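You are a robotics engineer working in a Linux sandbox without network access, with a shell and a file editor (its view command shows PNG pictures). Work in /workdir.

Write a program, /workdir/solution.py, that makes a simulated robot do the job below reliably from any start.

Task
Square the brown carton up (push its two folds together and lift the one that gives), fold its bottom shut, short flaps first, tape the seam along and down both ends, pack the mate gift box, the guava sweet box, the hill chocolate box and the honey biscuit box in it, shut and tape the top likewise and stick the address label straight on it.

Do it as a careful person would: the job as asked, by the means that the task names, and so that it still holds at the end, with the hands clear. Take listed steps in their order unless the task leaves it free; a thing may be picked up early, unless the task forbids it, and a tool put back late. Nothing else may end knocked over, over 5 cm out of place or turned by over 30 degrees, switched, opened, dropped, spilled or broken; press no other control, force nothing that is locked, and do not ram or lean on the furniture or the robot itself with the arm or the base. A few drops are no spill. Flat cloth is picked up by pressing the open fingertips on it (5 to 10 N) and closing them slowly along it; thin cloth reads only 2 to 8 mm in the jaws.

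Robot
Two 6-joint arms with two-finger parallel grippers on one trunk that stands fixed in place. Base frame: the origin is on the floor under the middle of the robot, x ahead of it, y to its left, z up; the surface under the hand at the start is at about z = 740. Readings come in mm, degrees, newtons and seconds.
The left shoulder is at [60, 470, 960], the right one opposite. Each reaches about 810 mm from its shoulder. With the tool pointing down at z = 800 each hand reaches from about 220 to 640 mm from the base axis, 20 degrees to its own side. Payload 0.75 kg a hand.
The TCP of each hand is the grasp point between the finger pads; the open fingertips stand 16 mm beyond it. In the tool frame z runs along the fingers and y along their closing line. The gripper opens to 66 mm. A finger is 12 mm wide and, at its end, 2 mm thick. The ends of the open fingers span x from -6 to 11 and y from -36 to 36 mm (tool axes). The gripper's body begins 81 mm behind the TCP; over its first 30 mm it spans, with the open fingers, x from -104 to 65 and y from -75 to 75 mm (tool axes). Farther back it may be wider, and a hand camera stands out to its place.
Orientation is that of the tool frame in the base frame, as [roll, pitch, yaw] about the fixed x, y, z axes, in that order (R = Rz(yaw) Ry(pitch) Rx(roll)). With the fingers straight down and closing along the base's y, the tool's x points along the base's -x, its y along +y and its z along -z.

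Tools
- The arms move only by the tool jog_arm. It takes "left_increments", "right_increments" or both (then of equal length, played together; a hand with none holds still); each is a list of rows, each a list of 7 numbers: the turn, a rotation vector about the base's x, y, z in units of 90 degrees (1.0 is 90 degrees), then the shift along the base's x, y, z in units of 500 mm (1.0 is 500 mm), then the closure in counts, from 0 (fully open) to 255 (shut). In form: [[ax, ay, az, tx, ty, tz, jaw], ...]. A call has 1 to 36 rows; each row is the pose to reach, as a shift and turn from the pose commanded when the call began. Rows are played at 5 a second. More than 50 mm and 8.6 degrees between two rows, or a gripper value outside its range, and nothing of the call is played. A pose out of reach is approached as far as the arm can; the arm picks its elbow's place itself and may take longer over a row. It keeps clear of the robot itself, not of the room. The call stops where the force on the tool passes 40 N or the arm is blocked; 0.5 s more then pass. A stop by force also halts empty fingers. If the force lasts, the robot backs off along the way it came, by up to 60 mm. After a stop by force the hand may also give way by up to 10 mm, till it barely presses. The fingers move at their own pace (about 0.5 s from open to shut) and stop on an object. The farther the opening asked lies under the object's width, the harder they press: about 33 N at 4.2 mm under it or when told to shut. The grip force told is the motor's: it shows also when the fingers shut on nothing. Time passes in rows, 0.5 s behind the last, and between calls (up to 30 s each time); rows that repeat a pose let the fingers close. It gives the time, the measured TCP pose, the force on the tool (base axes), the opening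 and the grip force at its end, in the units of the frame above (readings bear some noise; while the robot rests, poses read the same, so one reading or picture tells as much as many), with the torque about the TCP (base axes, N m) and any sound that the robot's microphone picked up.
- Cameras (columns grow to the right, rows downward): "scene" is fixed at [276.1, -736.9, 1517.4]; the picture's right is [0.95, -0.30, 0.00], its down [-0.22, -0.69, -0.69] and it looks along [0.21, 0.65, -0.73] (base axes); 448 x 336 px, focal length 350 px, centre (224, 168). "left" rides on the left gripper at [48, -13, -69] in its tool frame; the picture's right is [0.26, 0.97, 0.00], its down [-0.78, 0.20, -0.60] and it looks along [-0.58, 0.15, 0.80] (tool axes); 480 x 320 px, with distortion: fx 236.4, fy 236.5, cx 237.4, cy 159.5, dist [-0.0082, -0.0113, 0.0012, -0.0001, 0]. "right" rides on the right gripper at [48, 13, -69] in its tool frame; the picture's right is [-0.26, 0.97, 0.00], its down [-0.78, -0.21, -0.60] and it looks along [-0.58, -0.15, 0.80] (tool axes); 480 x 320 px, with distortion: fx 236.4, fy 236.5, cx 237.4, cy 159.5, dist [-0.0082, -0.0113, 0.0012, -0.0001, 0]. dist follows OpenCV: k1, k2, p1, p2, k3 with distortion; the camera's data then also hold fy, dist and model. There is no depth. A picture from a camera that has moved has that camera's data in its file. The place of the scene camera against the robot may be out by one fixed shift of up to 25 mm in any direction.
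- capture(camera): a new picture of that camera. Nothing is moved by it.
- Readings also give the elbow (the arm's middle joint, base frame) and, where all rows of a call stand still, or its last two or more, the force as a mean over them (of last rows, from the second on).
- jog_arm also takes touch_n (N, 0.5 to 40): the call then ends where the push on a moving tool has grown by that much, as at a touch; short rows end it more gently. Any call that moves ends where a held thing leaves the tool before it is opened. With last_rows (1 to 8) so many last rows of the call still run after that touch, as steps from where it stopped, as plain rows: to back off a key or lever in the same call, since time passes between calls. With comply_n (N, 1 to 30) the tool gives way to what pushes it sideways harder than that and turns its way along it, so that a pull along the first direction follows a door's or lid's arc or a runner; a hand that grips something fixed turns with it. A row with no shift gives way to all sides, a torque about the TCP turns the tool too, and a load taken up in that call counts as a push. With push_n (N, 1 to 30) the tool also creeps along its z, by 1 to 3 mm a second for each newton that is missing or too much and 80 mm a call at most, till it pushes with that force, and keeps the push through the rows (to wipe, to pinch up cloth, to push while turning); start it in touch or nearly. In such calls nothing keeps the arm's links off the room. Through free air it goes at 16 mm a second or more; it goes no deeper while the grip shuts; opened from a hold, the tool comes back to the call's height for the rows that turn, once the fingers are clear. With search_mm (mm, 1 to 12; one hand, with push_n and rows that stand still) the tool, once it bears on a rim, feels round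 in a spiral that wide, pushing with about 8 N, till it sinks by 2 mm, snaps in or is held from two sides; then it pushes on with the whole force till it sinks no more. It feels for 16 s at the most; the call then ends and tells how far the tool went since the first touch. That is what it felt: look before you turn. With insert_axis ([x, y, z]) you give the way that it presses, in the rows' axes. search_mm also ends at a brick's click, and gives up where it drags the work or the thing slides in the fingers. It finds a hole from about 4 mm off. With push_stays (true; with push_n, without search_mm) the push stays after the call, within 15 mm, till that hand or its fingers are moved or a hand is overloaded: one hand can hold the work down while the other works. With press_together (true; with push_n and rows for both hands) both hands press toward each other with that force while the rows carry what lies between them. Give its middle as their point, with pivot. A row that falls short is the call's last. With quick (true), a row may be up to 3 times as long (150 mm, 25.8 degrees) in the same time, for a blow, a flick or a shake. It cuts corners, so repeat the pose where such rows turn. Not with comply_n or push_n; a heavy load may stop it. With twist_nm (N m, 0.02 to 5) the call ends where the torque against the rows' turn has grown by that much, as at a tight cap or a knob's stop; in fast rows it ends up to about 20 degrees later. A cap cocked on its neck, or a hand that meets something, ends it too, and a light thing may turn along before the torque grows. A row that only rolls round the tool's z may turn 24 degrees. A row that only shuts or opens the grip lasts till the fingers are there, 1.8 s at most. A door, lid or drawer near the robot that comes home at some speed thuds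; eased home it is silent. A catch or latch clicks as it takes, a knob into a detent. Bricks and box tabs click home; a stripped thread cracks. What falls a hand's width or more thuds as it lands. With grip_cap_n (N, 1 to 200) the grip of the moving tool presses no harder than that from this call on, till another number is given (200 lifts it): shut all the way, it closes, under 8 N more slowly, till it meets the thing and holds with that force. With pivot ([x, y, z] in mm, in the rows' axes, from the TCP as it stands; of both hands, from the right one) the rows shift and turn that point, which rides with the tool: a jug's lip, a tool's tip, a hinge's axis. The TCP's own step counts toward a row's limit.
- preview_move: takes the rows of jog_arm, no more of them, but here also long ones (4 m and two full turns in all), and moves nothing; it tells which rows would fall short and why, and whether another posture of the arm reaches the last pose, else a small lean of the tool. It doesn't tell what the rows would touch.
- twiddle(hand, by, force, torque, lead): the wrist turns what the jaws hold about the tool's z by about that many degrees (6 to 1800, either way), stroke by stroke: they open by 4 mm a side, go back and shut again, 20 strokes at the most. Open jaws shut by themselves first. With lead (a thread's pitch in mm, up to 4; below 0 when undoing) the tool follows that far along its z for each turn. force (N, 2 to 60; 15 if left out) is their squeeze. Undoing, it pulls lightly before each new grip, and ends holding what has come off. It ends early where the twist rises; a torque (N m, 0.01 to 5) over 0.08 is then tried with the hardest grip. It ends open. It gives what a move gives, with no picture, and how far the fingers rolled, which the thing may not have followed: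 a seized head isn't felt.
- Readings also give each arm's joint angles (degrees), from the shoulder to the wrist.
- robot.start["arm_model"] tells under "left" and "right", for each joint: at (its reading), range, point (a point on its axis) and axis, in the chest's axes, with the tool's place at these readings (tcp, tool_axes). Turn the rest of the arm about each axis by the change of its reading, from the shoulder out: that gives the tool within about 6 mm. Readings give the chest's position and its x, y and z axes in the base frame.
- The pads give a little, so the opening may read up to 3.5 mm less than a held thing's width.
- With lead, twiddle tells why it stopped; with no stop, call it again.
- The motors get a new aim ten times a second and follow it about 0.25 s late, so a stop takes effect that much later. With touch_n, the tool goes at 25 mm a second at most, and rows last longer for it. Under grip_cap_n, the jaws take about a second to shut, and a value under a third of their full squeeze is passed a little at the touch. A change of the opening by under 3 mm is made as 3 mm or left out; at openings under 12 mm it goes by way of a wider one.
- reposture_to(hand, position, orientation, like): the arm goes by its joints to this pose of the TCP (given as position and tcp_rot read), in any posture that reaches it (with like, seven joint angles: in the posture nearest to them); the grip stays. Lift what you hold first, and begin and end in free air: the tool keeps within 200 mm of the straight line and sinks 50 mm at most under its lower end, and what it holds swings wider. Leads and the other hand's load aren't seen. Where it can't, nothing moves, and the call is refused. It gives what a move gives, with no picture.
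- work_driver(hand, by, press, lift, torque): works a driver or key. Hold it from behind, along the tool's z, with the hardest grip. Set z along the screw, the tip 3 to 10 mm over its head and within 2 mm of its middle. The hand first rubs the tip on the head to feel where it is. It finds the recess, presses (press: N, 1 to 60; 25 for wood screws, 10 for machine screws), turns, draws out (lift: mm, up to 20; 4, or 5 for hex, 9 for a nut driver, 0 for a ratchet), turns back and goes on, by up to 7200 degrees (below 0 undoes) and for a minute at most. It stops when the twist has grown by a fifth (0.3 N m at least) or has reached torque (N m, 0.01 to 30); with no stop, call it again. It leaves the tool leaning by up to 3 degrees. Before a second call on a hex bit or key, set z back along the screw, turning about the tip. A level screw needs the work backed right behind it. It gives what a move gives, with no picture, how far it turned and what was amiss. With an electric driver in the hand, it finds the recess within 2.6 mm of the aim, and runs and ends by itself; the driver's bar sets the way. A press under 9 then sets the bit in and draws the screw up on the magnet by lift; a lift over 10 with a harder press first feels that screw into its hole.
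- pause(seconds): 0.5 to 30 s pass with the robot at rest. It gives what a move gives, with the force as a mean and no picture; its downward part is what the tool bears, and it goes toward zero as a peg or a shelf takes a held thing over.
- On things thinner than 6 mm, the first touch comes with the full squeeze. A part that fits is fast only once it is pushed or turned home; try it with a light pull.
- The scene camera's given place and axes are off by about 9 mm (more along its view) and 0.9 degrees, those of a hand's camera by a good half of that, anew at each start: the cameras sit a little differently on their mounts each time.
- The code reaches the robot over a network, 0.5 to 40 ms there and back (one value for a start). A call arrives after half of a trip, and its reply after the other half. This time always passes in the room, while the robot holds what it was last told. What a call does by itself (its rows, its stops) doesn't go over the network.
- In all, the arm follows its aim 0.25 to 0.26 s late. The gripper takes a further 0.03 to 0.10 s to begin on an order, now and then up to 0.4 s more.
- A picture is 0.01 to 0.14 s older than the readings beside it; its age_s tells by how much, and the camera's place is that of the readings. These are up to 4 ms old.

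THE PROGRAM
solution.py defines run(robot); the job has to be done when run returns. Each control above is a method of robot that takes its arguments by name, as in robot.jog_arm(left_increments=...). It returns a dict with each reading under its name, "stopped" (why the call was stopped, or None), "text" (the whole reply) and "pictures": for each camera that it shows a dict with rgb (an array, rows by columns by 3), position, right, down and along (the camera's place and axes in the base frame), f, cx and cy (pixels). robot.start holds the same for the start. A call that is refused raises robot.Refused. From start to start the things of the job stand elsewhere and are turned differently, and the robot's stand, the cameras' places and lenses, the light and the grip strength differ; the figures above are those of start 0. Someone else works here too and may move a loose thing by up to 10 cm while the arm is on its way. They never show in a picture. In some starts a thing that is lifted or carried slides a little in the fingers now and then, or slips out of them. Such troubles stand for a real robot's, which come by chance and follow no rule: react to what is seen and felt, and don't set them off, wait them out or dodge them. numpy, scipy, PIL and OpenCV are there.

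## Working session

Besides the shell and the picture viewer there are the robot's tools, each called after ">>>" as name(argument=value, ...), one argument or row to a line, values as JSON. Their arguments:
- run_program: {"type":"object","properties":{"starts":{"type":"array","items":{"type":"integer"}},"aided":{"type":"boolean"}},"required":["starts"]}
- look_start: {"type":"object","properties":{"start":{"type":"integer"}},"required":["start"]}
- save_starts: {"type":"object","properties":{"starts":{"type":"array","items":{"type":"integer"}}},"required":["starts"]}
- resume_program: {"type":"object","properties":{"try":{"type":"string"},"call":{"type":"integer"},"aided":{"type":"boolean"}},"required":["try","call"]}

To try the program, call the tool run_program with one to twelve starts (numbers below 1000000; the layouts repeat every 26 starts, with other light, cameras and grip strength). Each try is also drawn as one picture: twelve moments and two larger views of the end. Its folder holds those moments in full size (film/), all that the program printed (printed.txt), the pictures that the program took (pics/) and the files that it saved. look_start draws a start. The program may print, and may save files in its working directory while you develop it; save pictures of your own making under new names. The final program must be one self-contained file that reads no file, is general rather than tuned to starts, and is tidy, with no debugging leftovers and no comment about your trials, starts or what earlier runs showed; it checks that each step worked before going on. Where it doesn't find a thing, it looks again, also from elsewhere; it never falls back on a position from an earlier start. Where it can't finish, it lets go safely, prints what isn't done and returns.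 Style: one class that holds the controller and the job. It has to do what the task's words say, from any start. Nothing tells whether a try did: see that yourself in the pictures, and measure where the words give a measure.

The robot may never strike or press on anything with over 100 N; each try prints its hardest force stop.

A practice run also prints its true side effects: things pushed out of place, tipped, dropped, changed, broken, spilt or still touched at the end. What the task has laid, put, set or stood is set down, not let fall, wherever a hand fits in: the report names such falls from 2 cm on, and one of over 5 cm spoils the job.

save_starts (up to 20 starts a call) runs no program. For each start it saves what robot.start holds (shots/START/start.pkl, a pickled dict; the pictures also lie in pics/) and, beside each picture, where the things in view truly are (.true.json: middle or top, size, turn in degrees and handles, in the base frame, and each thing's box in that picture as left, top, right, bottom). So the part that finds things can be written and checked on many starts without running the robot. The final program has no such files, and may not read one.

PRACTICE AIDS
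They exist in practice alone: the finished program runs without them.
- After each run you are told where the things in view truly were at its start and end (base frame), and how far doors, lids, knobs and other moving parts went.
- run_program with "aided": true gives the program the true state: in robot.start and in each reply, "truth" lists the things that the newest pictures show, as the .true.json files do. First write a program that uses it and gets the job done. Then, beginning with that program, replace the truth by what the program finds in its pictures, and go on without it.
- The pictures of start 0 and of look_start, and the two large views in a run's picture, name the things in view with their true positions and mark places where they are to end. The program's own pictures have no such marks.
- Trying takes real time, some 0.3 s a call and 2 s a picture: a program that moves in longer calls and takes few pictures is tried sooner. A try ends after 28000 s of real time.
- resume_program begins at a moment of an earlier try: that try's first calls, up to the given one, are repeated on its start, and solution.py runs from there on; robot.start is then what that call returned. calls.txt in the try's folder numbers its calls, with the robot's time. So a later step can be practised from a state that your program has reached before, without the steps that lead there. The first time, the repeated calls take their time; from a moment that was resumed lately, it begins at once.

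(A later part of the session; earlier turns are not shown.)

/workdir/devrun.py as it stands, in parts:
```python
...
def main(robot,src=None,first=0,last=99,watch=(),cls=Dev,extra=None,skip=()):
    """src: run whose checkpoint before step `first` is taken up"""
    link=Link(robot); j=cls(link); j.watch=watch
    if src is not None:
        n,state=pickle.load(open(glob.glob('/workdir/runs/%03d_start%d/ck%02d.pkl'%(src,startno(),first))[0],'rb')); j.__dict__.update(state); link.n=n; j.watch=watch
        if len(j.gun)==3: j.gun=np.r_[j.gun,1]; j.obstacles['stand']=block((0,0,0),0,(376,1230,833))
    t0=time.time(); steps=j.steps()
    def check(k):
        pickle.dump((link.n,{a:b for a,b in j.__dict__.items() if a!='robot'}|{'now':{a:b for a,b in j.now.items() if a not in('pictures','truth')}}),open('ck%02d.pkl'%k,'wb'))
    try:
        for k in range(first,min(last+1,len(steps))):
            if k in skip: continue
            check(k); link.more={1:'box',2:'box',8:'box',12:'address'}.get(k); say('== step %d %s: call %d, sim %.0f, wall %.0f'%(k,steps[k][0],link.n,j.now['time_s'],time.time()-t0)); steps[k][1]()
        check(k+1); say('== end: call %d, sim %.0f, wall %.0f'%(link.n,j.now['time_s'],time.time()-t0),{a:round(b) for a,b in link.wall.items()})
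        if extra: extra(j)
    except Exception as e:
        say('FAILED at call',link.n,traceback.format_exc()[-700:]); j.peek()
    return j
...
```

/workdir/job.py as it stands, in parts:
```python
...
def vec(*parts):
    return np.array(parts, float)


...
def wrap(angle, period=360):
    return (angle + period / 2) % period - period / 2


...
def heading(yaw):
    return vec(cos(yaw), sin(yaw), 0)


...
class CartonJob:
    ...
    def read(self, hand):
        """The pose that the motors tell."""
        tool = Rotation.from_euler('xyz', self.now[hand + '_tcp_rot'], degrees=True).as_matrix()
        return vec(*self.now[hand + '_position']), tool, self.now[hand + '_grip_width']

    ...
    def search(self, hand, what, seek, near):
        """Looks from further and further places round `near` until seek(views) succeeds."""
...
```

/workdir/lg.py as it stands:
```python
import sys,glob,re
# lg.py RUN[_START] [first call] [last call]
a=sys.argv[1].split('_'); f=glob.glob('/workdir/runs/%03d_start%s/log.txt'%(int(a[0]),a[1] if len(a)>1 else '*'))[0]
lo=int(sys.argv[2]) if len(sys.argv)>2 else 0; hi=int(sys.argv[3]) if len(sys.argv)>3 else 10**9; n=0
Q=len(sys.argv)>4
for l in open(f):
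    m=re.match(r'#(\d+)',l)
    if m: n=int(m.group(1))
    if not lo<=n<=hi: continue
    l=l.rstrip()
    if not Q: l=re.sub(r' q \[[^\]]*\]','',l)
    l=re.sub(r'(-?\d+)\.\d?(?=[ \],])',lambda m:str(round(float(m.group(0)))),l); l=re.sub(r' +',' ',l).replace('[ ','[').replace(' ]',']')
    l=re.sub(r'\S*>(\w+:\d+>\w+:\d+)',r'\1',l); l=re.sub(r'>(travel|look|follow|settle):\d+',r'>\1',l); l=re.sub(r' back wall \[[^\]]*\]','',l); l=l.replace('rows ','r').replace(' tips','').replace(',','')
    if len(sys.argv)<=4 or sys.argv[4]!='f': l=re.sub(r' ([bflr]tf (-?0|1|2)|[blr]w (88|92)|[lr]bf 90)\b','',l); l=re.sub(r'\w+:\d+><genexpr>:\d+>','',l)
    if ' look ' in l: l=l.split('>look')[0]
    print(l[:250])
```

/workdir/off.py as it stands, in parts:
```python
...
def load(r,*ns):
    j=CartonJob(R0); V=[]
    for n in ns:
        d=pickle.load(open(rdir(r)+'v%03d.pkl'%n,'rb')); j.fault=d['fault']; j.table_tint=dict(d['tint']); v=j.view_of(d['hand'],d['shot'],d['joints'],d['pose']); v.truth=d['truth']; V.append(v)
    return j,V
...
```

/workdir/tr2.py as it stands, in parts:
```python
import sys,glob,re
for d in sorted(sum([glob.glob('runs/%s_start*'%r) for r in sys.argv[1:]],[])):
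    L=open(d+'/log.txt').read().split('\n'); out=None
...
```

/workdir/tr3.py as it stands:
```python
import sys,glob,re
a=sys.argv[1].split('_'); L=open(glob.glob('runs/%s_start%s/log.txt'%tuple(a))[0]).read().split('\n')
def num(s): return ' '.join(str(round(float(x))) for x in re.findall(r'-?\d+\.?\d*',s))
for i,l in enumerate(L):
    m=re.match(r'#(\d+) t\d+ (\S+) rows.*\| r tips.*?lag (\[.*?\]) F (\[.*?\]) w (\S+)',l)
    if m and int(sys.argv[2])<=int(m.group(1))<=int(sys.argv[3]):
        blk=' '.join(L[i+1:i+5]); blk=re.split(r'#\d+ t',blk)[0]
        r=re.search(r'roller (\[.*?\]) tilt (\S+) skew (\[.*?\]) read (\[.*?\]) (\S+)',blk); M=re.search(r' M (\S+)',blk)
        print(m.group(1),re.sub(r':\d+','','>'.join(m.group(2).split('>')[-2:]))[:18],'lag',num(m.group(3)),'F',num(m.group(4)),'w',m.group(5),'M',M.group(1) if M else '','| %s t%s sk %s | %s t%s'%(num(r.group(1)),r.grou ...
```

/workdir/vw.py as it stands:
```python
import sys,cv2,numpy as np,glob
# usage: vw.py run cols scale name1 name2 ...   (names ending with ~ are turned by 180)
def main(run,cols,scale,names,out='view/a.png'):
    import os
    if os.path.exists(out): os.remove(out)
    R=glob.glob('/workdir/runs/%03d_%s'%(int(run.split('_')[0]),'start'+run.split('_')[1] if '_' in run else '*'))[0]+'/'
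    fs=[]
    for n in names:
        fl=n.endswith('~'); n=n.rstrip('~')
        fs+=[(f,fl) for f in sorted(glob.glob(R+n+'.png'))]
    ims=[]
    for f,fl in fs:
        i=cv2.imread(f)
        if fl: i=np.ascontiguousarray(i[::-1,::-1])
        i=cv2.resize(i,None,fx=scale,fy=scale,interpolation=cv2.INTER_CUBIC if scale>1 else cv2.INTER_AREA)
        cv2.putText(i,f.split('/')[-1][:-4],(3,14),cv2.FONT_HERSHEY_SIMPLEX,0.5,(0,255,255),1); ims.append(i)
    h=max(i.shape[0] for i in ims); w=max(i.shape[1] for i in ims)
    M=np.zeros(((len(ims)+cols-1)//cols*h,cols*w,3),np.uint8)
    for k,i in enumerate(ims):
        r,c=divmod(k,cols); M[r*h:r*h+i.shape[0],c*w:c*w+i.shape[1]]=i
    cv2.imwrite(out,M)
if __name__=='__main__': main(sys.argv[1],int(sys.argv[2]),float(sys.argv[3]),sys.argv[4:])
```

View /workdir/view/a.png

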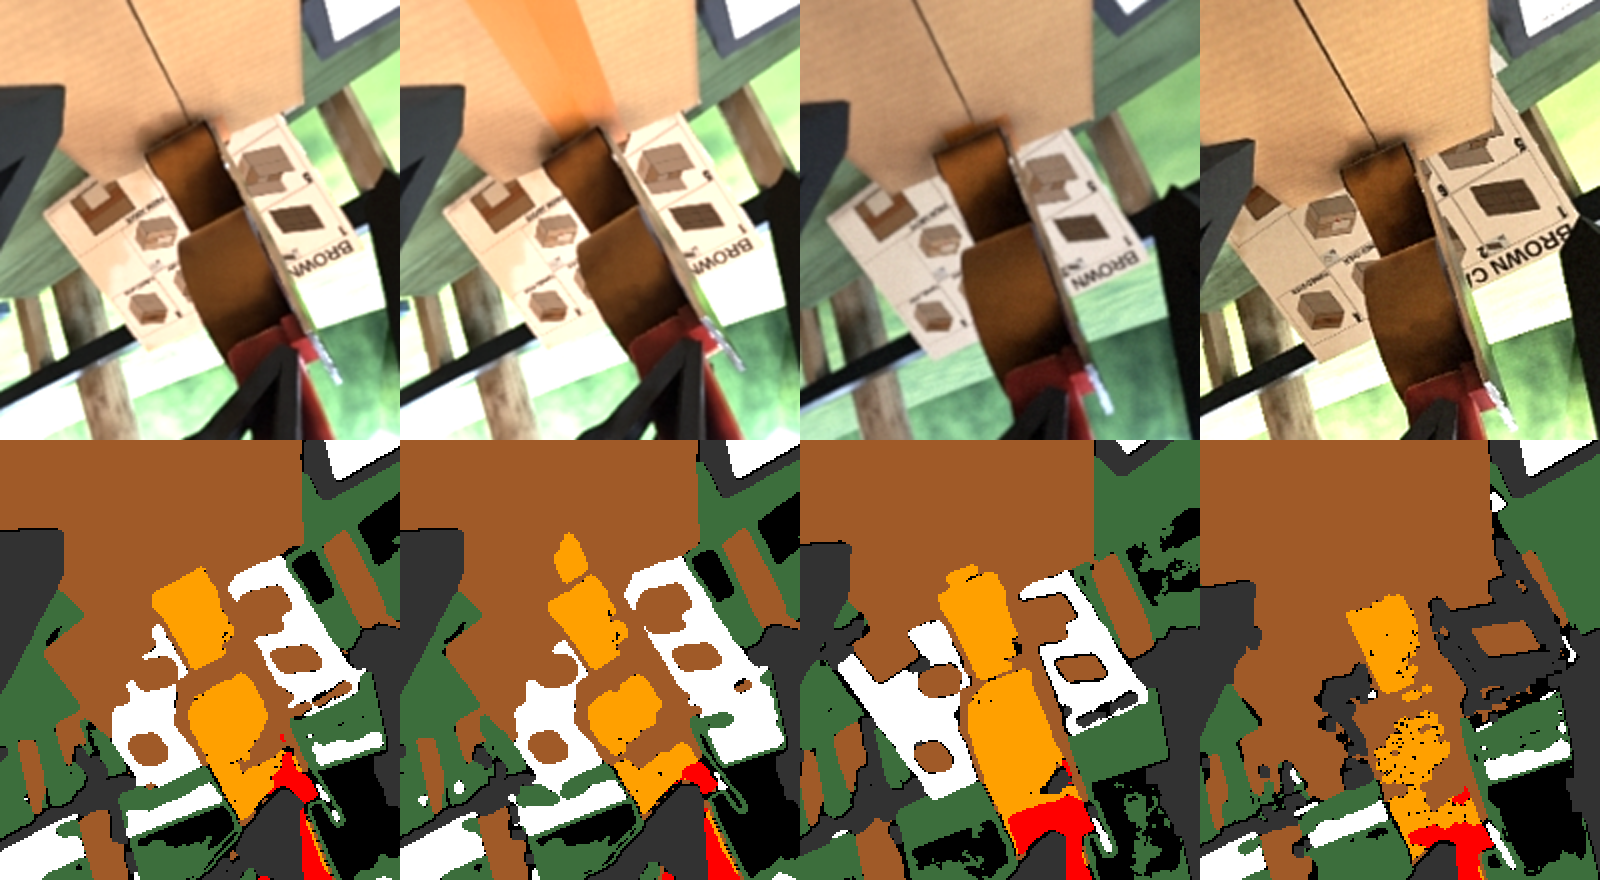

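```bash
cd /workdir; python3 tr3.py 101_30 126 158; echo; python3 tr3.py 101_36 160 181; echo; python3 tr3.py 101_46 284 292
```

```text
127 move_gun>travel lag 2 1 3 F 5 -2 -2 w 66.1 M   
128 take_gun>move_gun lag 1 1 3 F 0 -1 2 w 66.1 M   
129 move_gun>settle lag 1 -1 1 F 3 -3 -4 w 66.1 M   
130 take_gun>move_gun lag 2 -1 0 F 1 -1 -1 w 21.7 M   
131 take_gun>move_gun lag 0 -1 -1 F -3 3 0 w 21.7 M  | -357 -325 -160 t1 sk 1 -57 | -44 -509 -308 t128 
132 take_gun>move_gun lag -1 0 -1 F -3 2 1 w 66.1 M   
133 take_gun>move_gun lag 0 0 -1 F -1 0 -4 w 66.1 M   
134 see_gun>travel lag 1 -2 2 F 4 -3 -2 w 66.1 M   
136 take_gun>lift_gun lag 4 -2 1 F 2 0 2 w 55.9 M   
137 lift_gun>settle lag -1 2 0 F -3 2 2 w 55.9 M   
138 take_gun>lift_gun lag -2 1 -2 F -2 1 4 w 55.9 M   
139 take_gun>lift_gun lag -3 1 -1 F -2 1 3 w 22.0 M   
140 take_gun>lift_gun lag 1 -1 10 F 0 -1 -9 w 21.7 M   
141 take_gun>lift_gun lag 1 -2 10 F 2 -1 -8 w 21.7 M   
142 bring_gun>travel lag 1 1 9 F -5 -3 -6 w 21.7 M  | -159 16 42 t75 sk 0 -3 | -166 -10 35 t75 
146 start_tape>roll lag 1 4 11 F -9 -3 -8 w 21.7 M 0.10 | -159 14 -14 t90 sk 1 -3 | -163 -12 -20 t90 
147 start_tape>roll lag 2 4 11 F 0 1 -2 w 21.7 M 0.16 | -154 12 -49 t95 sk 1 -2 | -157 -12 -55 t95 
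148 start_tape>roll lag -17 20 14 F 17 2 0 w 23.2 M -1.03 | -138 16 -62 t91 sk 3 -2 | -119 -7 -61 t98 
149 start_tape>roll lag -15 21 10 F -6 -7 -9 w 23.2 M -1.03 | -136 17 -31 t91 sk 3 -2 | -119 -8 -30 t98 
150 start_tape>roll lag 0 1 10 F -12 -4 -9 w 21.7 M 0.16 | -153 16 -23 t92 sk 1 -2 | -155 -9 -27 t93 
151 start_tape>roll lag 0 0 10 F -13 -5 -7 w 21.7 M 0.04 | -158 35 -51 t94 sk 1 -3 | -158 9 -55 t95 
152 start_tape>roll lag -20 24 13 F 19 3 -2 w 23.2 M -1.21 | -137 31 -63 t91 sk 3 -2 | -119 8 -61 t98 
153 start_tape>roll lag -20 24 12 F -5 -8 -9 w 23.2 M -1.18 | -138 31 -36 t90 sk 3 -2 | -119 9 -33 t98 
154 start_tape>roll lag -3 0 11 F -12 -5 -10 w 21.7 M 0.15 | -157 33 -27 t92 sk 1 -2 | -158 10 -28 t93 
155 start_tape>roll lag -4 2 17 F 14 5 -1 w 21.7 M 0.16 | -157 -1 -59 t95 sk 1 -2 | -159 -25 -61 t96 
156 start_tape>roll lag -19 24 13 F 16 1 -3 w 23.2 M -1.26 | -134 -1 -65 t91 sk 3 -2 | -118 -24 -60 t98 
157 start_tape>roll lag -18 24 11 F -2 -6 -8 w 23.6 M -1.33 | -137 -2 -37 t90 sk 3 -2 | -117 -24 -31 t98 rip
158 roll_along>roll lag -3 1 0 F 4 6 5 w 23.6 M -0.32 | -84 -2 11 t59 sk -1 -3 | -68 -20 4 t65 rip rip

160 move_gun>travel lag 0 1 2 F 5 -3 -1 w 65.5 M   
161 take_gun>move_gun lag 1 1 1 F 1 -1 2 w 65.5 M   
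162 take_gun>move_gun lag 1 1 2 F 2 -1 4 w 21.6 M   
163 take_gun>move_gun lag 1 -2 2 F -2 4 0 w 21.6 M  | -315 -335 -160 t1 sk 1 -57 | -33 -562 -310 t127 
164 take_gun>move_gun lag 1 0 2 F -3 4 1 w 66.0 M   
165 take_gun>move_gun lag 2 0 1 F 0 1 -4 w 66.0 M   
166 see_gun>travel lag 0 0 3 F 5 -2 0 w 66.0 M   
168 take_gun>lift_gun lag 0 1 1 F 2 -1 3 w 55.9 M   
169 take_gun>lift_gun lag 1 0 1 F -2 3 4 w 55.9 M   
170 take_gun>lift_gun lag 0 2 1 F -2 2 3 w 21.9 M   
171 take_gun>lift_gun lag 4 1 6 F -1 0 -9 w 21.9 M   
172 take_gun>lift_gun lag 4 -1 6 F 1 0 -8 w 21.6 M   
173 bring_gun>travel lag 1 0 10 F -10 -6 -11 w 21.6 M  | -162 10 33 t75 sk -1 -2 | -157 -6 35 t75 
177 start_tape>roll lag 0 2 12 F -10 -4 -10 w 21.6 M 0.05 | -159 -8 -23 t91 sk 0 -1 | -154 -21 -22 t91 
178 start_tape>roll lag 0 2 9 F 0 0 -1 w 21.6 M 0.09 | -156 -6 -55 t95 sk 0 -2 | -150 -19 -54 t95 
179 start_tape>roll lag -17 21 11 F 16 1 -1 w 22.8 M -1.16 | -136 -7 -65 t92 sk 2 -1 | -112 -19 -58 t98 
180 start_tape>roll lag -16 22 13 F -2 -7 -9 w 22.8 M -1.20 | -135 -8 -40 t92 sk 2 -1 | -110 -20 -33 t98 rip
181 roll_along>roll lag 0 0 -3 F 4 6 6 w 23.0 M -0.30 | -83 -8 11 t60 sk -1 -1 | -60 -15 8 t65 rip rip rip

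284 roll_along>roll lag 0 -2 -5 F 1 -3 4 w 21.8 M -0.74 | 105 4 13 t30 sk -3 -1 | 108 -10 3 t33 rip rip rip rip
285 roll_along>roll lag -2 -1 -4 F 2 -5 4 w 21.8 M -0.83 | 114 5 13 t27 sk -3 -1 | 116 -10 3 t31 
286 roll_along>roll lag 6 0 3 F 2 -6 -3 w 21.8 M 0.17 | 134 -1 -3 t31 sk -3 0 | 134 -15 -8 t32 
287 end_tape>roll lag 26 -10 -11 F -10 2 10 w 21.8 M -0.78 | 132 6 3 t18 sk -4 0 | 131 3 -7 t21 
288 >roll lag 2 0 9 F 0 2 -8 w 21.8 M 0.15 | 146 -16 -28 t57 sk 1 2 | 140 -17 -30 t56 
289 >roll lag 2 1 9 F 0 0 -8 w 22.0 M 0.21 | 148 -12 -28 t68 sk 1 1 | 142 -18 -30 t66 snap
290 end_tape>roll lag 4 -2 6 F -2 6 -3 w 22.0 M 0.30 | 184 -110 66 t59 sk 0 1 | 180 -115 64 t58 
```

```bash
cd /workdir; python3 lg.py 101_40 96 121 f | cut -c1-260
```

```text
#96 t136 overview:1015>travel r7 | l [326 188 1119] lag [1 0 -1] F [2 -1 -1] w 66 q [32 -3 84 28 90 -28] | r [328 -334 1110] lag [-1 0 2] F [5 2 2] w 66 q [9 -11 94 27 101 -43]
 T front [422 -18 876] 158 90 bbf 1 btf -0 bw 107 fbf 1 lbf 0 lw 73 rbf -0 rtf -0 rw 73
#97 look left overview:1016
#98 look right overview:1016
 fit see_boxes:780>seek_box:766 [285 195 740 105] -> [285 195 740 105] sd [20 20 2 10] agree 0.00
 fit see_boxes:780>seek_box:766 [391 225 740 4] -> [391 225 740 4] sd [20 20 2 10] agree 0.00
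 fit see_boxes:780>seek_box:766 [345 345 740 90] -> [345 345 740 90] sd [20 20 2 10] agree 0.00
 fit see_boxes:780>seek_box:766 [509 210 740 21] -> [508 210 740 21] sd [1 0 1 1] agree 1.00
 fit see_carton:1255>find_card:1029 [364 -90 67 -18 0 0 0 0] -> [370 -90 66 -18 0 1 -4 -1] sd [1 0 0 1 8 2 2 3] agree 0.78
== step 4 fold the short bottom flaps: call 98 sim 136 wall 433
#99 t138 fold_short_flaps:1292>travel r6 | l [261 -38 1031] lag [1 1 2] F [-7 12 -4] w 66 q [59 35 44 23 95 -70] | r [462 -159 1032] lag [2 1 3] F [-7 -5 -2] w 66 q [37 17 71 4 75 -15]
 T front [422 -18 876] 158 90 bbf 1 bw 107 fbf 1 lbf 0 ltf 1 lw 73 rbf -0 rtf -0 rw 73
#100 t140 <lambda>:1766>fold_short_flaps:1293 r3 | l [252 -52 987] lag [-2 2 2] F [1 -2 2] w 66 q [61 36 52 23 87 -71] | r [473 -151 986] lag [0 2 3] F [0 0 2] w 66 q [37 21 74 4 68 -15]
 T front [422 -18 876] 158 90 bbf 1 bw 107 fbf 1 lbf 0 ltf 1 lw 73 rbf -0 rtf -0 rw 73
#101 t141 <lambda>:1766>fold_short_flaps:1294 r1 | l [249 -52 983] lag [1 2 6] F [0 1 2] w 2 q [61 36 52 23 87 -71] | r [473 -151 983] lag [1 3 6] F [-1 -1 2] w 2 q [37 21 75 4 68 -15]
 T front [425 -21 876] 158 90 bbf 1 bw 109 fbf 1 lbf 2 ltf 1 lw 71 rbf 1 rtf -0 rw 71
#102 t143 <lambda>:1766>fold_short_flaps:1301 r10 | l [253 -55 985] lag [2 1 4] F [6 -13 2] w 2 q [64 34 54 14 83 -48] | r [480 -152 986] lag [0 3 2] F [-7 -4 -4] w 2 q [34 24 70 10 73 -40]
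 T front [401 -4 880] 159 90 bbf 1 bw 90 fbf 1 lbf 1 ltf 1 lw 90 rbf 1 rtf -0 rw 90
#103 t144 fold_short_flaps:1305>follow r2 | l [264 -61 988] lag [3 3 0] F [-4 5 0] w 13 q [64 35 52 12 82 -50] | r [472 -148 987] lag [-4 4 1] F [-5 -4 -3] w 13 q [34 24 69 12 75 -37]
 T front [410 -9 877] 160 90 bbf 1 bw 96 fbf 1 lbf 6 ltf 1 lw 84 rbf 5 rtf -0 rw 84
#104 t145 fold_short_flaps:1305>follow r2 | l [269 -65 984] lag [9 2 3] F [3 -11 3] w 18 q [65 34 54 9 78 -50] | r [463 -144 987] lag [-6 5 0] F [1 -3 0] w 18 q [34 25 68 15 78 -37]
 T front [412 -11 877] 161 90 bbf 1 bw 97 fbf 1 lbf 12 ltf 1 lw 83 rbf 10 rtf -0 rw 83
#105 t147 fold_short_flaps:1305>follow r2 | l [277 -69 984] lag [11 2 0] F [-4 1 4] w 25 q [66 34 54 6 76 -51] | r [452 -140 985] lag [-5 5 -1] F [-2 -6 -1] w 25 q [34 25 67 17 80 -36]
 T front [419 -16 876] 160 90 bbf -1 bw 101 fbf -2 lbf 21 ltf 1 lw 79 rbf 15 rtf -0 rw 79
#106 t148 fold_short_flaps:1305>follow r2 | l [288 -76 980] lag [10 4 0] F [-4 -3 6] w 31 q [66 34 56 2 72 -51] | r [441 -134 981] lag [-5 4 -1] F [0 -6 -1] w 31 q [34 27 66 20 83 -35]
 T front [419 -17 876] 160 90 bbf -4 bw 101 fbf -4 lbf 32 ltf 1 lw 79 rbf 28 rtf -0 rw 79
#107 t149 fold_short_flaps:1305>follow r2 | l [301 -80 977] lag [8 4 -3] F [-3 -7 6] w 38 q [67 33 59 -3 66 -49] | r [432 -130 976] lag [-6 4 -2] F [0 -7 2] w 37 q [33 29 65 25 87 -35]
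 T front [420 -17 876] 159 90 bbf -6 bw 100 fbf -7 lbf 45 ltf 1 lw 80 rbf 41 rtf -0 rw 80
#108 t150 fold_short_flaps:1305>follow r2 | l [320 -80 969] lag [-3 0 -4] F [-2 -7 5] w 41 q [68 31 65 -12 57 -44] | r [421 -125 966] lag [-3 3 -2] F [-2 -9 4] w 41 q [32 32 63 30 91 -35]
 T front [420 -13 876] 157 90 bbf -5 bw 95 fbf -6 lbf 63 ltf 1 lw 85 rbf 60 rtf -0 rw 85
#109 t151 fold_short_flaps:1305>follow r2 | l [334 -78 953] lag [-14 -3 -2] F [1 -8 4] w 36 q [69 30 73 -25 48 -34] | r [404 -114 951] lag [11 -8 0] F [-5 -6 2] w 36 q [32 37 61 36 95 -35]
 T front [419 -9 876] 157 90 bbf -2 bw 92 fbf -2 lbf 82 ltf 1 lw 88 rbf 82 rtf -0 rw 88
#110 t152 fold_short_flaps:1305>follow r2 | l [335 -75 938] lag [-18 -5 -3] F [4 -7 1] w 28 q [71 30 80 -43 42 -17] | r [401 -107 934] lag [17 -15 1] F [-12 -5 1] w 27 q [31 44 55 41 102 -36]
 T front [422 -7 876] 157 90 bbf -2 btf -1 bw 92 fbf -2 lbf 90 lw 88 rbf 95 rtf -0 rw 88
#111 t152 fold_short_flaps:1305>follow r2 | l [328 -73 922] lag [-15 -5 0] F [3 -1 6] w 19 q [72 31 82 -46 41 -11] | r [410 -111 922] lag [11 -13 1] F [-13 -4 1] w 20 q [31 47 52 41 103 -37]
 T front [424 -7 876] 158 90 bbf -2 bw 92 fbf -2 lbf 98 ltf 1 lw 88 rbf 110 rtf -0 rw 88
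== step 5 fold the long bottom flaps: call 111 sim 152 wall 497
#112 t155 fold_long_flaps:1340>trap_short_flaps:1330 r9 | l [304 -71 921] lag [-7 0 -7] F [4 -8 2] w 0 q [75 29 85 -48 42 -8] | r [367 -86 904] lag [1 -2 0] F [6 6 0] w 66 q [47 23 87 13 61 -28]
 T front [423 -11 876] 158 90 bbf -2 btf 0 bw 92 fbf -1 lbf 54 lw 88 rbf 110 rtf -0 rw 88
#113 t158 fold_long_flaps:1340>trap_short_flaps:1333 r15 | l [311 17 1042] lag [-3 -2 2] F [1 -1 3] w 0 q [37 19 102 95 72 -149]
 T front [418 -10 876] 158 90 bbf -2 btf 1 bw 91 fbf -1 ftf 1 lbf 52 lw 89 rbf 107 rw 89
#114 t162 fold_long_flaps:1340>trap_short_flaps:1335 r16 | l [295 -56 1024] lag [-13 1 -59] F [-2 14 26] w 0 q [49 20 99 98 49 -148]
 T front [408 -63 873] 162 90 bbf -1 bw 88 fbf 7 ftf -18 lbf 53 lw 92 rbf 104 rtf -3 rw 92
#115 t166 fold_long_flaps:1340>trap_short_flaps:1336 r16 | r [353 -162 1041] lag [0 2 4] F [5 3 -1] w 0 q [29 -10 140 124 47 -143]
 T front [408 -64 873] 162 90 bbf -1 bw 88 fbf 7 ftf -18 lbf 53 lw 92 rbf 104 rtf -3 rw 92
#116 t167 fold_long_flaps:1342 r21 | l [298 -69 1027] lag [0 0 0] F [2 -3 3] w 0 q [51 20 97 97 44 -146] | r [352 -162 1026] lag [0 0 0] F [0 0 -4] w 0 q [29 -8 142 126 49 -146] ['stopped in row 4 (left hand): the force on the tool passed its limit a
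 T front [410 -74 876] 167 90 bbf -1 btf 8 bw 91 fbf 1 lbf 52 lw 89 rbf 65 rtf -1 rw 89
#117 t171 fold_long_flaps:1344 r29 | r [395 -68 988] lag [0 0 0] F [2 0 4] w 0 q [42 7 118 109 24 -127] ['stopped in row 16 (right hand): the force on the tool passed its limit at 41 N (the readings are from after the stop); the commanded pose is now
 T front [445 0 876] 165 90 bbf 4 bw 90 fbf 3 ftf 7 lbf 52 lw 90 rbf 63 rtf -1 rw 90
#118 t173 overview:1015>travel r7 | l [325 190 1115] lag [1 -1 3] F [0 -1 -4] w 66 q [32 -3 85 28 90 -28] | r [324 -337 1106] lag [3 2 6] F [0 0 -3] w 66 q [9 -11 95 27 101 -44]
 T front [446 0 876] 164 90 bbf 2 btf -6 bw 90 fbf 1 ftf 2 lbf 52 lw 90 rbf 63 rw 90
#119 look left overview:1016
#120 look right overview:1016
 fit see_boxes:780>seek_box:766 [285 195 740 105] -> [285 195 740 105] sd [20 20 2 10] agree 0.00
 fit see_boxes:780>seek_box:766 [391 225 740 4] -> [389 226 740 4] sd [3 5 2 8] agree 1.00
 fit see_boxes:780>seek_box:766 [345 345 740 90] -> [345 345 740 90] sd [20 20 2 10] agree 0.00
 fit see_boxes:780>seek_box:766 [509 210 740 21] -> [508 210 740 20] sd [1 0 1 1] agree 1.00
 fit see_carton:1255>find_card:1029 [428 -98 75 0 88 88 50 50] -> [419 -90 73 3 88 88 49 54] sd [1 1 0 1 8 8 7 3] agree 0.54
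 fit see_carton:1255>find_card:1029 [372 -90 67 0 88 88 50 50] -> [419 -90 73 3 88 88 50 10] sd [1 1 0 1 8 8 7 2] agree 0.59
FAILED at call 120 Traceback (most recent call last):
 File "/workdir/devrun.py" line 87 in main
 check(k); link.more={1:'box'2:'box'8:'box'12:'address'}.get(k); say('== step %d %s: call %d sim %.0f wall %.0f'%(ksteps[k][0]link.nj.now['time_s']time.time()-t0)); steps[k][1]()
 ~~~~~~~~~~~^^
 File "/workdir/job.py" line 1348 in fold_long_flaps
 raise RuntimeError('the long flaps do not fold')
RuntimeError: the long flaps do not fold

 P121 front [446 0 876] 164 90 bbf 2 btf -6 bw 90 fbf 1 ftf 2 lbf 52 lw 90 rbf 63 rw 90
```

```bash
cd /workdir; cat > tr4.py <<'E'
import sys,glob,re,pickle
from job import *
for d in sorted(sum([glob.glob('runs/%s_start*'%r) for r in sys.argv[1:]],[])):
    L=open(d+'/log.txt').read().split('\n')
    def num(s): return [float(x) for x in re.findall(r'-?\d+\.?\d*',s)]
    for i,l in enumerate(L):
        m=re.match(r'== step (5|10) ',l)
        if not m: continue
        c=pickle.load(open(d+'/ck%02d.pkl'%int(m.group(1)),'rb'))[1]['carton']; c0=pickle.load(open(d+'/ck%02d.pkl'%(int(m.group(1))-1),'rb'))[1]['carton']; k='b' if m.group(1)=='5' else 't'
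        out='%s %s sh %3.0f'%(d[5:].replace('start',''),k,c0.shear)
        for j in (i-1,i+2,i+4,i+6):
            t=L[j]; f=re.search(r'front (\[.*?\]) (\S+)',t); bw=re.search(r'bw (\S+)',t); a=re.search(r'l%sf (\S+)'%k,t); b=re.search(r'r%sf (\S+)'%k,t)
            if f and bw and j<i+3:
                yaw=c.place[2]+wrap(float(f.group(2))+90-c.place[2],180); p=vec(*num(f.group(1))); s=np.sign((p-vec(*c.place[:2],0))@heading(yaw))
                o=p-s*87*heading(yaw-(float(bw.group(1))-90)*(1 if k=='b' else -1))-vec(*c.place[:2],0)
                out+=' | al %3.0f ac %3.0f yaw %2.0f'%(o@heading(c.place[2]+90),o@heading(c.place[2]),yaw-c.place[2])
            out+=' [%s %s]'%(a and a.group(1),b and b.group(1))
        print(out)
E
python3 tr4.py 098 101
```

```text
098_11 b sh -16 | al  -6 ac   4 yaw -1 [100 108] | al  -4 ac   4 yaw -1 [96 105] [96 104] [95 104]
098_11 t sh   4 | al   3 ac  -1 yaw  1 [101 101] | al   3 ac  -1 yaw  1 [101 101] [101 100] [101 100]
098_12 b sh -17 | al  -4 ac   0 yaw -4 [101 105] | al  -0 ac  -1 yaw -4 [104 101] [104 101] [104 101]
098_16 b sh -15 | al  -1 ac   2 yaw -2 [103 106] | al   1 ac  -1 yaw -2 [101 105] [101 105] [101 105]
098_19 b sh -16 | al  -6 ac   7 yaw -2 [99 106] | al  -1 ac   8 yaw -1 [98 104] [99 105] [99 105]
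098_19 t sh   3 | al  -1 ac   1 yaw  1 [101 100] | al  -1 ac   1 yaw  1 [101 98] [102 98] [102 98]
098_2 b sh -16 | al  -2 ac   5 yaw -3 [101 102] | al   0 ac   3 yaw -3 [103 100] [103 100] [103 101]
098_2 t sh   3 | al   1 ac  -0 yaw  1 [99 102] | al   1 ac  -0 yaw  1 [101 101] [101 100] [101 100]
098_3 b sh -15 | al  -6 ac   8 yaw -1 [99 106] | al   3 ac   7 yaw  0 [98 104] [98 104] [98 103]
098_3 t sh   3 | al   3 ac   5 yaw  1 [100 99] | al   3 ac   5 yaw  1 [91 88] [101 96] [102 96]
098_6 b sh -12 | al  -5 ac   4 yaw -2 [104 106] | al  -2 ac   4 yaw -1 [102 102] [103 103] [103 103]
098_7 b sh -15 | al  -7 ac   4 yaw -1 [100 109] | al  -7 ac   3 yaw  0 [96 104] [96 104] [96 104]
098_8 b sh -15 | al -11 ac   5 yaw -4 [99 99] | al  -7 ac   3 yaw -4 [102 98] [102 98] [102 98]
098_8 t sh   1 | al  -6 ac  -0 yaw -1 [95 97] | al  -6 ac   1 yaw -1 [97 102] [97 100] [97 100]
098_9 b sh -17 | al   3 ac   2 yaw -3 [104 101] | al   5 ac  -2 yaw -3 [104 99] [104 99] [104 99]
101_26 b sh -15 | al -12 ac   4 yaw -4 [98 110] | al  -7 ac   3 yaw -2 [92 105] [92 105] [91 103]
101_26 t sh   3 | al  -1 ac  -3 yaw  2 [101 97] | al  -1 ac  -3 yaw  2 [101 97] [101 96] [101 95]
101_27 b sh -16 | al   1 ac   6 yaw -1 [104 102] | al   3 ac   3 yaw -1 [104 98] [106 101] [106 101]
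101_30 b sh -17 | al  -3 ac   8 yaw -1 [99 105] | al   1 ac   6 yaw -1 [98 104] [98 103] [98 103]
101_31 b sh -16 | al  12 ac   7 yaw  0 [102 105] | al  13 ac   8 yaw  1 [103 102] [102 102] [102 102]
101_31 t sh   4 | al  13 ac   2 yaw  0 [101 102] | al  12 ac   2 yaw  1 [101 101] [102 101] [102 102]
101_36 b sh -15 | al  -8 ac   5 yaw -2 [101 104] | al  -7 ac   3 yaw -2 [100 102] [100 103] [100 103]
101_36 t sh   3 | al  -3 ac  -4 yaw  1 [99 100] | al  -3 ac  -3 yaw  1 [96 101] [97 101] [98 101]
101_39 b sh -17 | al  -8 ac   4 yaw -3 [100 108] | al  -5 ac   3 yaw -2 [95 104] [94 102] [94 102]
101_40 b sh -18 | al -14 ac  10 yaw  1 [98 110] | al -15 ac   6 yaw  1 [54 110] [52 107] [53 104]
101_41 b sh -15 | al  -3 ac   3 yaw -2 [101 105] | al   3 ac  -1 yaw -2 [102 103] [102 101] [102 101]
101_43 b sh -11 | al -10 ac   7 yaw -3 [99 106] | al  -5 ac   4 yaw -2 [97 103] [96 101] [95 101]
101_43 t sh   3 | al  -0 ac   0 yaw  1 [100 100] | al  -0 ac   0 yaw  1 [100 101] [100 100] [99 100]
101_44 b sh -13 | al  -7 ac   4 yaw -3 [104 102] | al  -5 ac   2 yaw -3 [107 102] [106 102] [106 99]
101_44 t sh   3 | al  -5 ac  -3 yaw  2 [100 102] | al  -5 ac  -2 yaw  2 [100 103] [101 102] [101 102]
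101_46 b sh -17 | al  -6 ac  10 yaw -1 [100 108] | al   2 ac   7 yaw  0 [97 104] [99 104] [99 104]
101_46 t sh   3 | al   4 ac   4 yaw  2 [101 100] | al   4 ac   4 yaw  2 [101 96] [101 96] [101 96]
101_47 b sh -17 | al   0 ac  -4 yaw -2 [103 108] | al   2 ac  -3 yaw  0 [98 106] [98 106] [98 106]
```

```bash
cd /workdir; python3 lg.py 101_30 214 242 | grep -v "see_boxes" | sed -E 's/ (guava|hill) \[[^]]*\] -?[0-9]* ?[0-9]*//g; s/front \[[^]]*\] [-0-9]+ 90//; s/ [bflr][bt]f [-0-9]+//g; s/ sd \[[^]]*\]//' | cut -c1-210; python3 vw.py 101_30 3 0.75 f219 f224 f22[6-9] f23[0-5] p24*
```

```text
#214 t334 turn_over:1649 r4 | l [352 141 896] lag [2 -2 4] F [4 -3 -3] w 66 | r [324 -186 896] lag [1 -1 4] F [5 3 -4] w 65.7
 T 
#215 t336 overview:1015>travel r6 | l [328 189 1115] lag [-1 0 3] F [2 0 -4] w 66 | r [328 -336 1108] lag [-1 1 3] F [1 0 -3] w 65.7
 T 
#216 look left overview:1016
#217 look right overview:1016
 fit see_carton:1255>find_card:1029 [369 -25 85 0 0 0 0 0] -> [364 -25 84 5 0 -2 -2 2] agree 0.78
== step 8 pack the boxes: call 217 sim 336 wall 1300
#218 t338 take_box:902>travel r6 | l [342 373 838] lag [4 -1 4] F [1 0 3] w 65.7
 T  mate [346 308 786] 92 34 honey [347 234 760] 104 0
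#219 look left take_box:903
 fit take_box:903>seek_box:766 [345 300 740 90] -> [345 303 740 88] agree 0.37
 fit take_box:903>seek_box:766 [348 312 740 90] -> [345 319 740 88] agree 0.35
 fit take_box:903>seek_box:766 [352 328 740 110] -> [351 334 740 102] agree 0.29
#220 t340 repose:531>travel r7 | l [337 321 1045] lag [0 -1 0] F [0 1 -4] w 65.7
 T  mate [346 308 786] 92 34 honey [347 234 760] 104 0
#221 look left search:831
 fit seek:890>seek_box:766 [352 304 740 100] -> [353 302 740 97] agree 0.86
#222 t342 take_box:902>travel r7 | l [344 374 841] lag [0 -2 1] F [2 -1 2] w 65.7
 T  mate [346 308 786] 92 34 honey [347 234 760] 104 0
#223 look left take_box:903
 fit take_box:903>seek_box:766 [353 302 740 97] -> [346 303 740 90] agree 0.39
 fit take_box:903>seek_box:766 [352 312 740 100] -> [346 319 740 90] agree 0.37
 fit take_box:903>seek_box:766 [352 328 740 110] -> [353 328 740 102] agree 0.26
#224 t345 repose:531>travel r7 | l [343 323 1042] lag [1 -1 3] F [-4 3 -4] w 65.7
 T  mate [346 308 786] 92 34 honey [347 234 760] 104 0
#225 look left search:831
 fit seek:890>seek_box:766 [352 304 740 100] -> [352 302 740 96] agree 0.77
 fit seek:890>seek_box:766 [352 308 740 100] -> [357 305 740 99] agree 0.74
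#226 t347 take_box:902>travel r7 | l [343 374 842] lag [0 -1 -1] F [4 0 2] w 65.7
 T  mate [346 308 786] 92 34 honey [347 234 760] 104 0
#227 look left take_box:903
 fit take_box:903>seek_box:766 [352 302 740 96] -> [346 302 740 90] agree 0.39
 fit take_box:903>seek_box:766 [352 312 740 100] -> [346 322 740 90] agree 0.41
 fit take_box:903>seek_box:766 [352 328 740 110] -> [353 328 740 102] agree 0.29
#228 t349 repose:531>travel r7 | l [344 324 1042] lag [-2 -2 3] F [-5 3 -3] w 65.7
 T  mate [346 308 786] 92 34 honey [347 234 760] 104 0
#229 look left search:831
 fit seek:890>seek_box:766 [352 304 740 100] -> [351 302 740 96] agree 0.85
#230 t352 take_box:902>travel r7 | l [344 373 841] lag [-1 1 1] F [3 0 1] w 65.7
 T  mate [346 308 786] 92 34 honey [347 234 760] 104 0
#231 look left take_box:903
 fit take_box:903>seek_box:766 [351 302 740 96] -> [346 302 740 90] agree 0.40
 fit take_box:903>seek_box:766 [352 312 740 100] -> [346 311 740 90] agree 0.39
 fit take_box:903>seek_box:766 [352 328 740 110] -> [353 328 740 102] agree 0.28
#232 t354 repose:531>travel r7 | l [344 321 1045] lag [-2 2 0] F [-4 3 -2] w 65.7
 T  mate [346 308 786] 92 34 honey [347 234 760] 104 0
#233 look left search:831
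 fit seek:890>seek_box:766 [352 304 740 100] -> [351 302 740 96] agree 0.92
#234 t356 take_box:902>travel r7 | l [343 374 839] lag [1 0 3] F [3 0 -1] w 65.7
 T  mate [346 308 786] 92 34 honey [347 234 760] 104 0
#235 look left take_box:903
 fit take_box:903>seek_box:766 [351 302 740 96] -> [346 304 740 90] agree 0.42
 fit take_box:903>seek_box:766 [352 312 740 100] -> [346 305 740 90] agree 0.38
 fit take_box:903>seek_box:766 [348 328 740 100] -> [350 342 740 102] agree 0.32
#236 t358 repose:531>travel r7 | l [342 324 1041] lag [0 -2 4] F [-2 2 -4] w 65.7
 T  mate [346 308 786] 92 34 honey [347 234 760] 104 0
#237 look left search:831
 fit seek:890>seek_box:766 [352 304 740 100] -> [351 300 740 95] agree 0.81
#238 t360 take_box:902>travel r7 | l [343 373 840] lag [2 -2 1] F [2 -1 1] w 65.7
 T  mate [346 308 786] 92 34 honey [347 234 760] 104 0
#239 look left take_box:903
 fit take_box:903>seek_box:766 [351 300 740 95] -> [346 303 740 90] agree 0.38
 fit take_box:903>seek_box:766 [352 312 740 100] -> [346 319 740 90] agree 0.40
 fit take_box:903>seek_box:766 [352 328 740 110] -> [353 328 740 101] agree 0.28
#240 t363 repose:531>travel r7 | l [344 321 1047] lag [-2 0 -2] F [-4 2 -3] w 65.7
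 T  mate [346 308 786] 92 34 honey [347 234 760] 104 0
#241 look left search:831
 fit seek:890>seek_box:766 [352 304 740 100] -> [351 300 740 94] agree 0.84
FAILED at call 241 Traceback (most recent call last):
 File "/workdir/devrun.py" line 87 in main
 check(k); link.more={1:'box'2:'box'8:'box'12:'address'}.get(k); say('== step %d %s: call %d sim %.0f wall %.0f'%(ksteps[k][0]link.nj.now['time_s']time.time()-t0)); steps[k][1]()
 ~~~~~~~~~~~^^
 File "/workdir/job.py" line 1688 in pack
 raise RuntimeError(f'the {name} is not to be packed')
RuntimeError: the mate gift box is not to be packed

 P242  mate [346 308 786] 92 34 honey [347 234 760] 104 0
```

View /workdir/view/a.png

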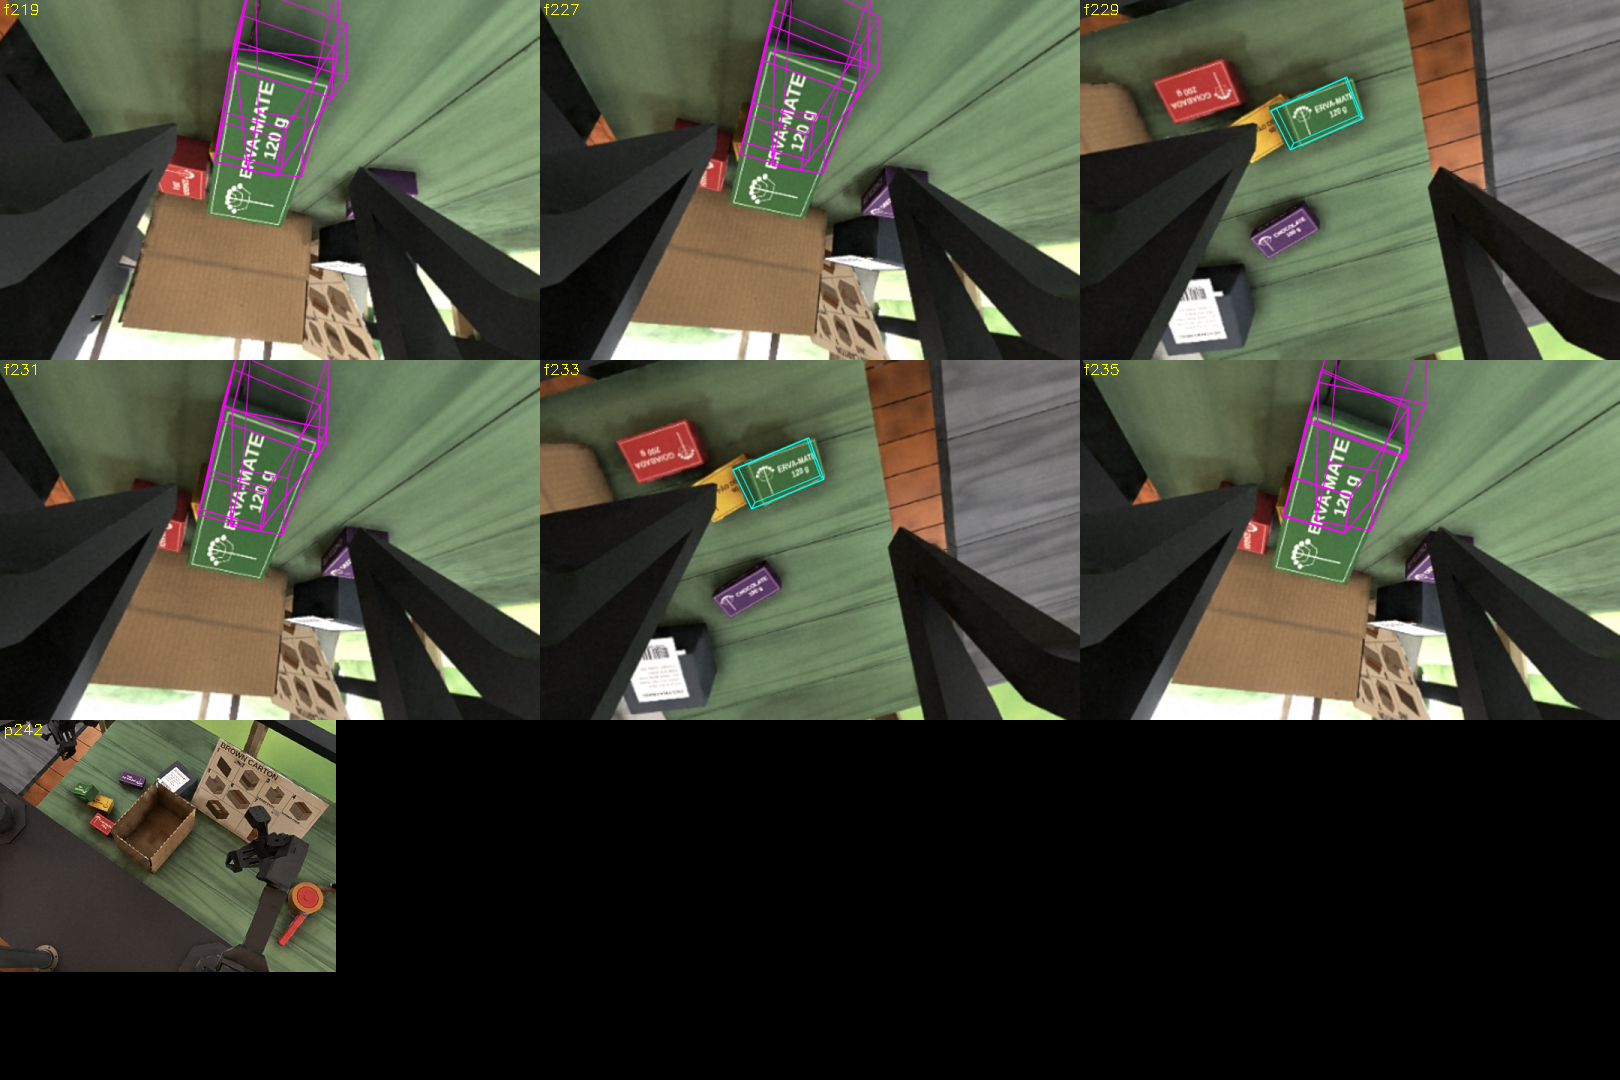

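```bash
cd /workdir; python3 lg.py 101_30 15 56 | grep -v "see_boxes\| look " | sed -E 's/front \[[^]]*\] [-0-9]+ [0-9]+//; s/ [bflr][bt]f [-0-9]+//g; s/ [blr]w [-0-9]+//g; s/ sd \[[^]]*\]//; s/ t[0-9]+ / /' | awk '/^#/{if(l)print l; l=$0; next}{l=l" ;"$0}END{print l}' | cut -c1-260; grep -i "slip\|moved\|fell\|drop" runs/101_start30/printed.txt | head
```

```text
 ; fit survey:721>study:729 [346 -52 -95] -> [358 -82 -101] agree 0.96 ; fit study:735>seek_box:766 [292 28 740 0] -> [294 27 739 1] agree 0.97 ; fit study:735>seek_box:766 [280 140 740 90] -> [278 140 740 88] agree 0.99 ; fit study:735>seek_box:766 [452 32 74
#16 take_box:902>travel r10 | l [430 171 864] lag [0 -2 4] F [0 1 2] w 66.1 ; T  mate [294 30 760] 0 0 guava [277 142 757] -92 0 hill [454 35 753] 64 0 honey [406 173 760] -2 0 ; fit take_box:903>seek_box:766 [408 170 740 -2] -> [408 171 742 -2] agree 1.00
#18 park:956>take_box:913 r3 | l [408 174 797] lag [0 -2 1] F [0 0 1] w 66.1
#19 take_box:914>settle r1 | l [407 170 798] lag [0 1 0] F [-5 5 1] w 66.1 ; T  mate [294 30 760] 0 0 guava [277 142 757] -92 0 hill [454 35 753] 64 0 honey [406 173 760] -2 0
#20 park:956>take_box:915 r3 | l [407 170 763] lag [0 1 -1] F [1 0 2] w 66.1
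#21 park:956>take_box:917 r1 | l [407 170 761] lag [1 1 1] F [1 -1 4] w 52.8
#22 park:957>travel r10 | l [420 179 818] lag [0 1 4] F [-2 0 0] w 52.8
#23 park:958 r4 | l [420 180 761] lag [0 0 -1] F [-1 1 8] w 52.8
#24 park:959>put_box:937 r1 | l [421 180 761] lag [-1 0 -1] F [1 -1 0] w 65.7
#25 park:960 r3 | l [421 181 821] lag [-1 -1 1] F [0 0 -4] w 65.7
#26 take_box:902>travel r4 | l [280 161 858] lag [0 1 3] F [3 -4 -2] w 65.7 ; T  mate [294 30 760] 0 0 guava [277 142 757] -92 0 hill [454 35 753] 64 0 honey [418 185 760] 106 0 ; fit take_box:903>seek_box:766 [278 140 740 88] -> [279 138 741 88] agree 1.00
#28 park:956>take_box:913 r3 | l [281 139 789] lag [-1 0 3] F [-3 6 2] w 65.7
#29 take_box:914>settle r1 | l [278 138 791] lag [1 0 1] F [4 -5 -3] w 65.7 ; T  mate [294 30 760] 0 0 guava [277 142 757] -92 0 hill [454 35 753] 64 0 honey [418 185 760] 106 0
#30 park:956>take_box:915 r3 | l [278 137 758] lag [2 2 -2] F [1 -1 1] w 65.7
#31 park:956>take_box:917 r1 | l [277 137 757] lag [2 1 -1] F [1 0 3] w 53.2
#32 park:957>travel r3 | l [284 168 812] lag [1 -2 4] F [4 -5 -5] w 53.2
#33 park:958 r4 | l [284 166 757] lag [1 -1 -3] F [-3 2 16] w 53.2
#34 park:959>put_box:937 r1 | l [284 166 757] lag [1 -1 -3] F [0 0 0] w 66.1
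#35 park:960 r3 | l [286 165 813] lag [-1 0 3] F [0 0 -4] w 66.1
#36 take_box:902>travel r4 | l [436 64 853] lag [1 2 4] F [-6 7 0] w 66.1 ; T  mate [294 30 760] 0 0 guava [282 171 757] -89 0 hill [454 35 753] 64 0 honey [418 185 760] 106 0 ; fit take_box:903>seek_box:766 [455 33 740 64] -> [454 29 739 63] agree 0.83
#38 park:956>take_box:913 r3 | l [444 36 788] lag [1 -2 2] F [-5 7 2] w 66.1
#39 take_box:914>settle r1 | l [445 34 790] lag [0 0 0] F [-5 6 1] w 66.1 ; T  mate [294 30 760] 0 0 guava [282 171 757] -89 0 hill [454 35 753] 64 0 honey [418 185 760] 106 0
#40 park:956>take_box:915 r3 | l [455 29 756] lag [0 0 0] F [-5 7 3] w 66.1
#41 park:956>take_box:917 r1 | l [456 29 756] lag [-2 0 0] F [-5 6 2] w 51.7
#42 park:957>travel r7 | l [511 196 805] lag [-1 -1 3] F [-8 5 1] w 51.7
#43 park:958 r4 | l [511 195 747] lag [-1 0 -1] F [-8 6 7] w 47.5
#44 park:959>put_box:937 r1 | l [511 195 747] lag [-1 0 -1] F [1 -1 0] w 65.7
#45 park:960 r3 | l [511 194 807] lag [-1 0 1] F [0 0 -2] w 65.7
#46 take_box:902>travel r9 | l [315 28 867] lag [1 1 0] F [4 -6 -1] w 65.7 ; T  mate [294 30 760] 0 0 guava [282 171 757] -89 0 hill [509 199 753] 106 0 honey [347 248 760] 107 0 ; fit take_box:903>seek_box:766 [294 28 740 0] -> [295 28 740 -1] agree 0.90
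#48 park:956>take_box:913 r3 | l [295 27 798] lag [0 1 0] F [1 0 2] w 65.7
#49 park:956>take_box:915 r3 | l [295 27 759] lag [0 1 3] F [1 0 2] w 65.7
#50 park:956>take_box:917 r1 | l [294 28 757] lag [1 0 5] F [0 2 3] w 54.3
#51 park:957>travel r9 | l [345 302 820] lag [0 -2 2] F [5 -2 -4] w 54.3
#52 park:958 r4 | l [349 299 763] lag [-4 1 -3] F [0 1 14] w 54.7
#53 park:959>put_box:937 r1 | l [349 299 763] lag [-4 1 -3] F [2 -1 0] w 66.1
#54 park:960 r3 | l [345 302 820] lag [0 -2 2] F [0 0 -4] w 66.1 ;== step 2 square the carton up: call 54 sim 65 wall 214
#55 overview:1015>travel r8 | l [325 188 1114] lag [1 0 4] F [-1 1 -4] w 66 | r [329 -335 1112] lag [-1 0 -1] F [6 1 4] w 66.1 ; T  mate [346 308 786] 92 34 guava [282 171 757] -89 0 hill [509 199 753] 106 0 honey [347 234 760] 104 0
```

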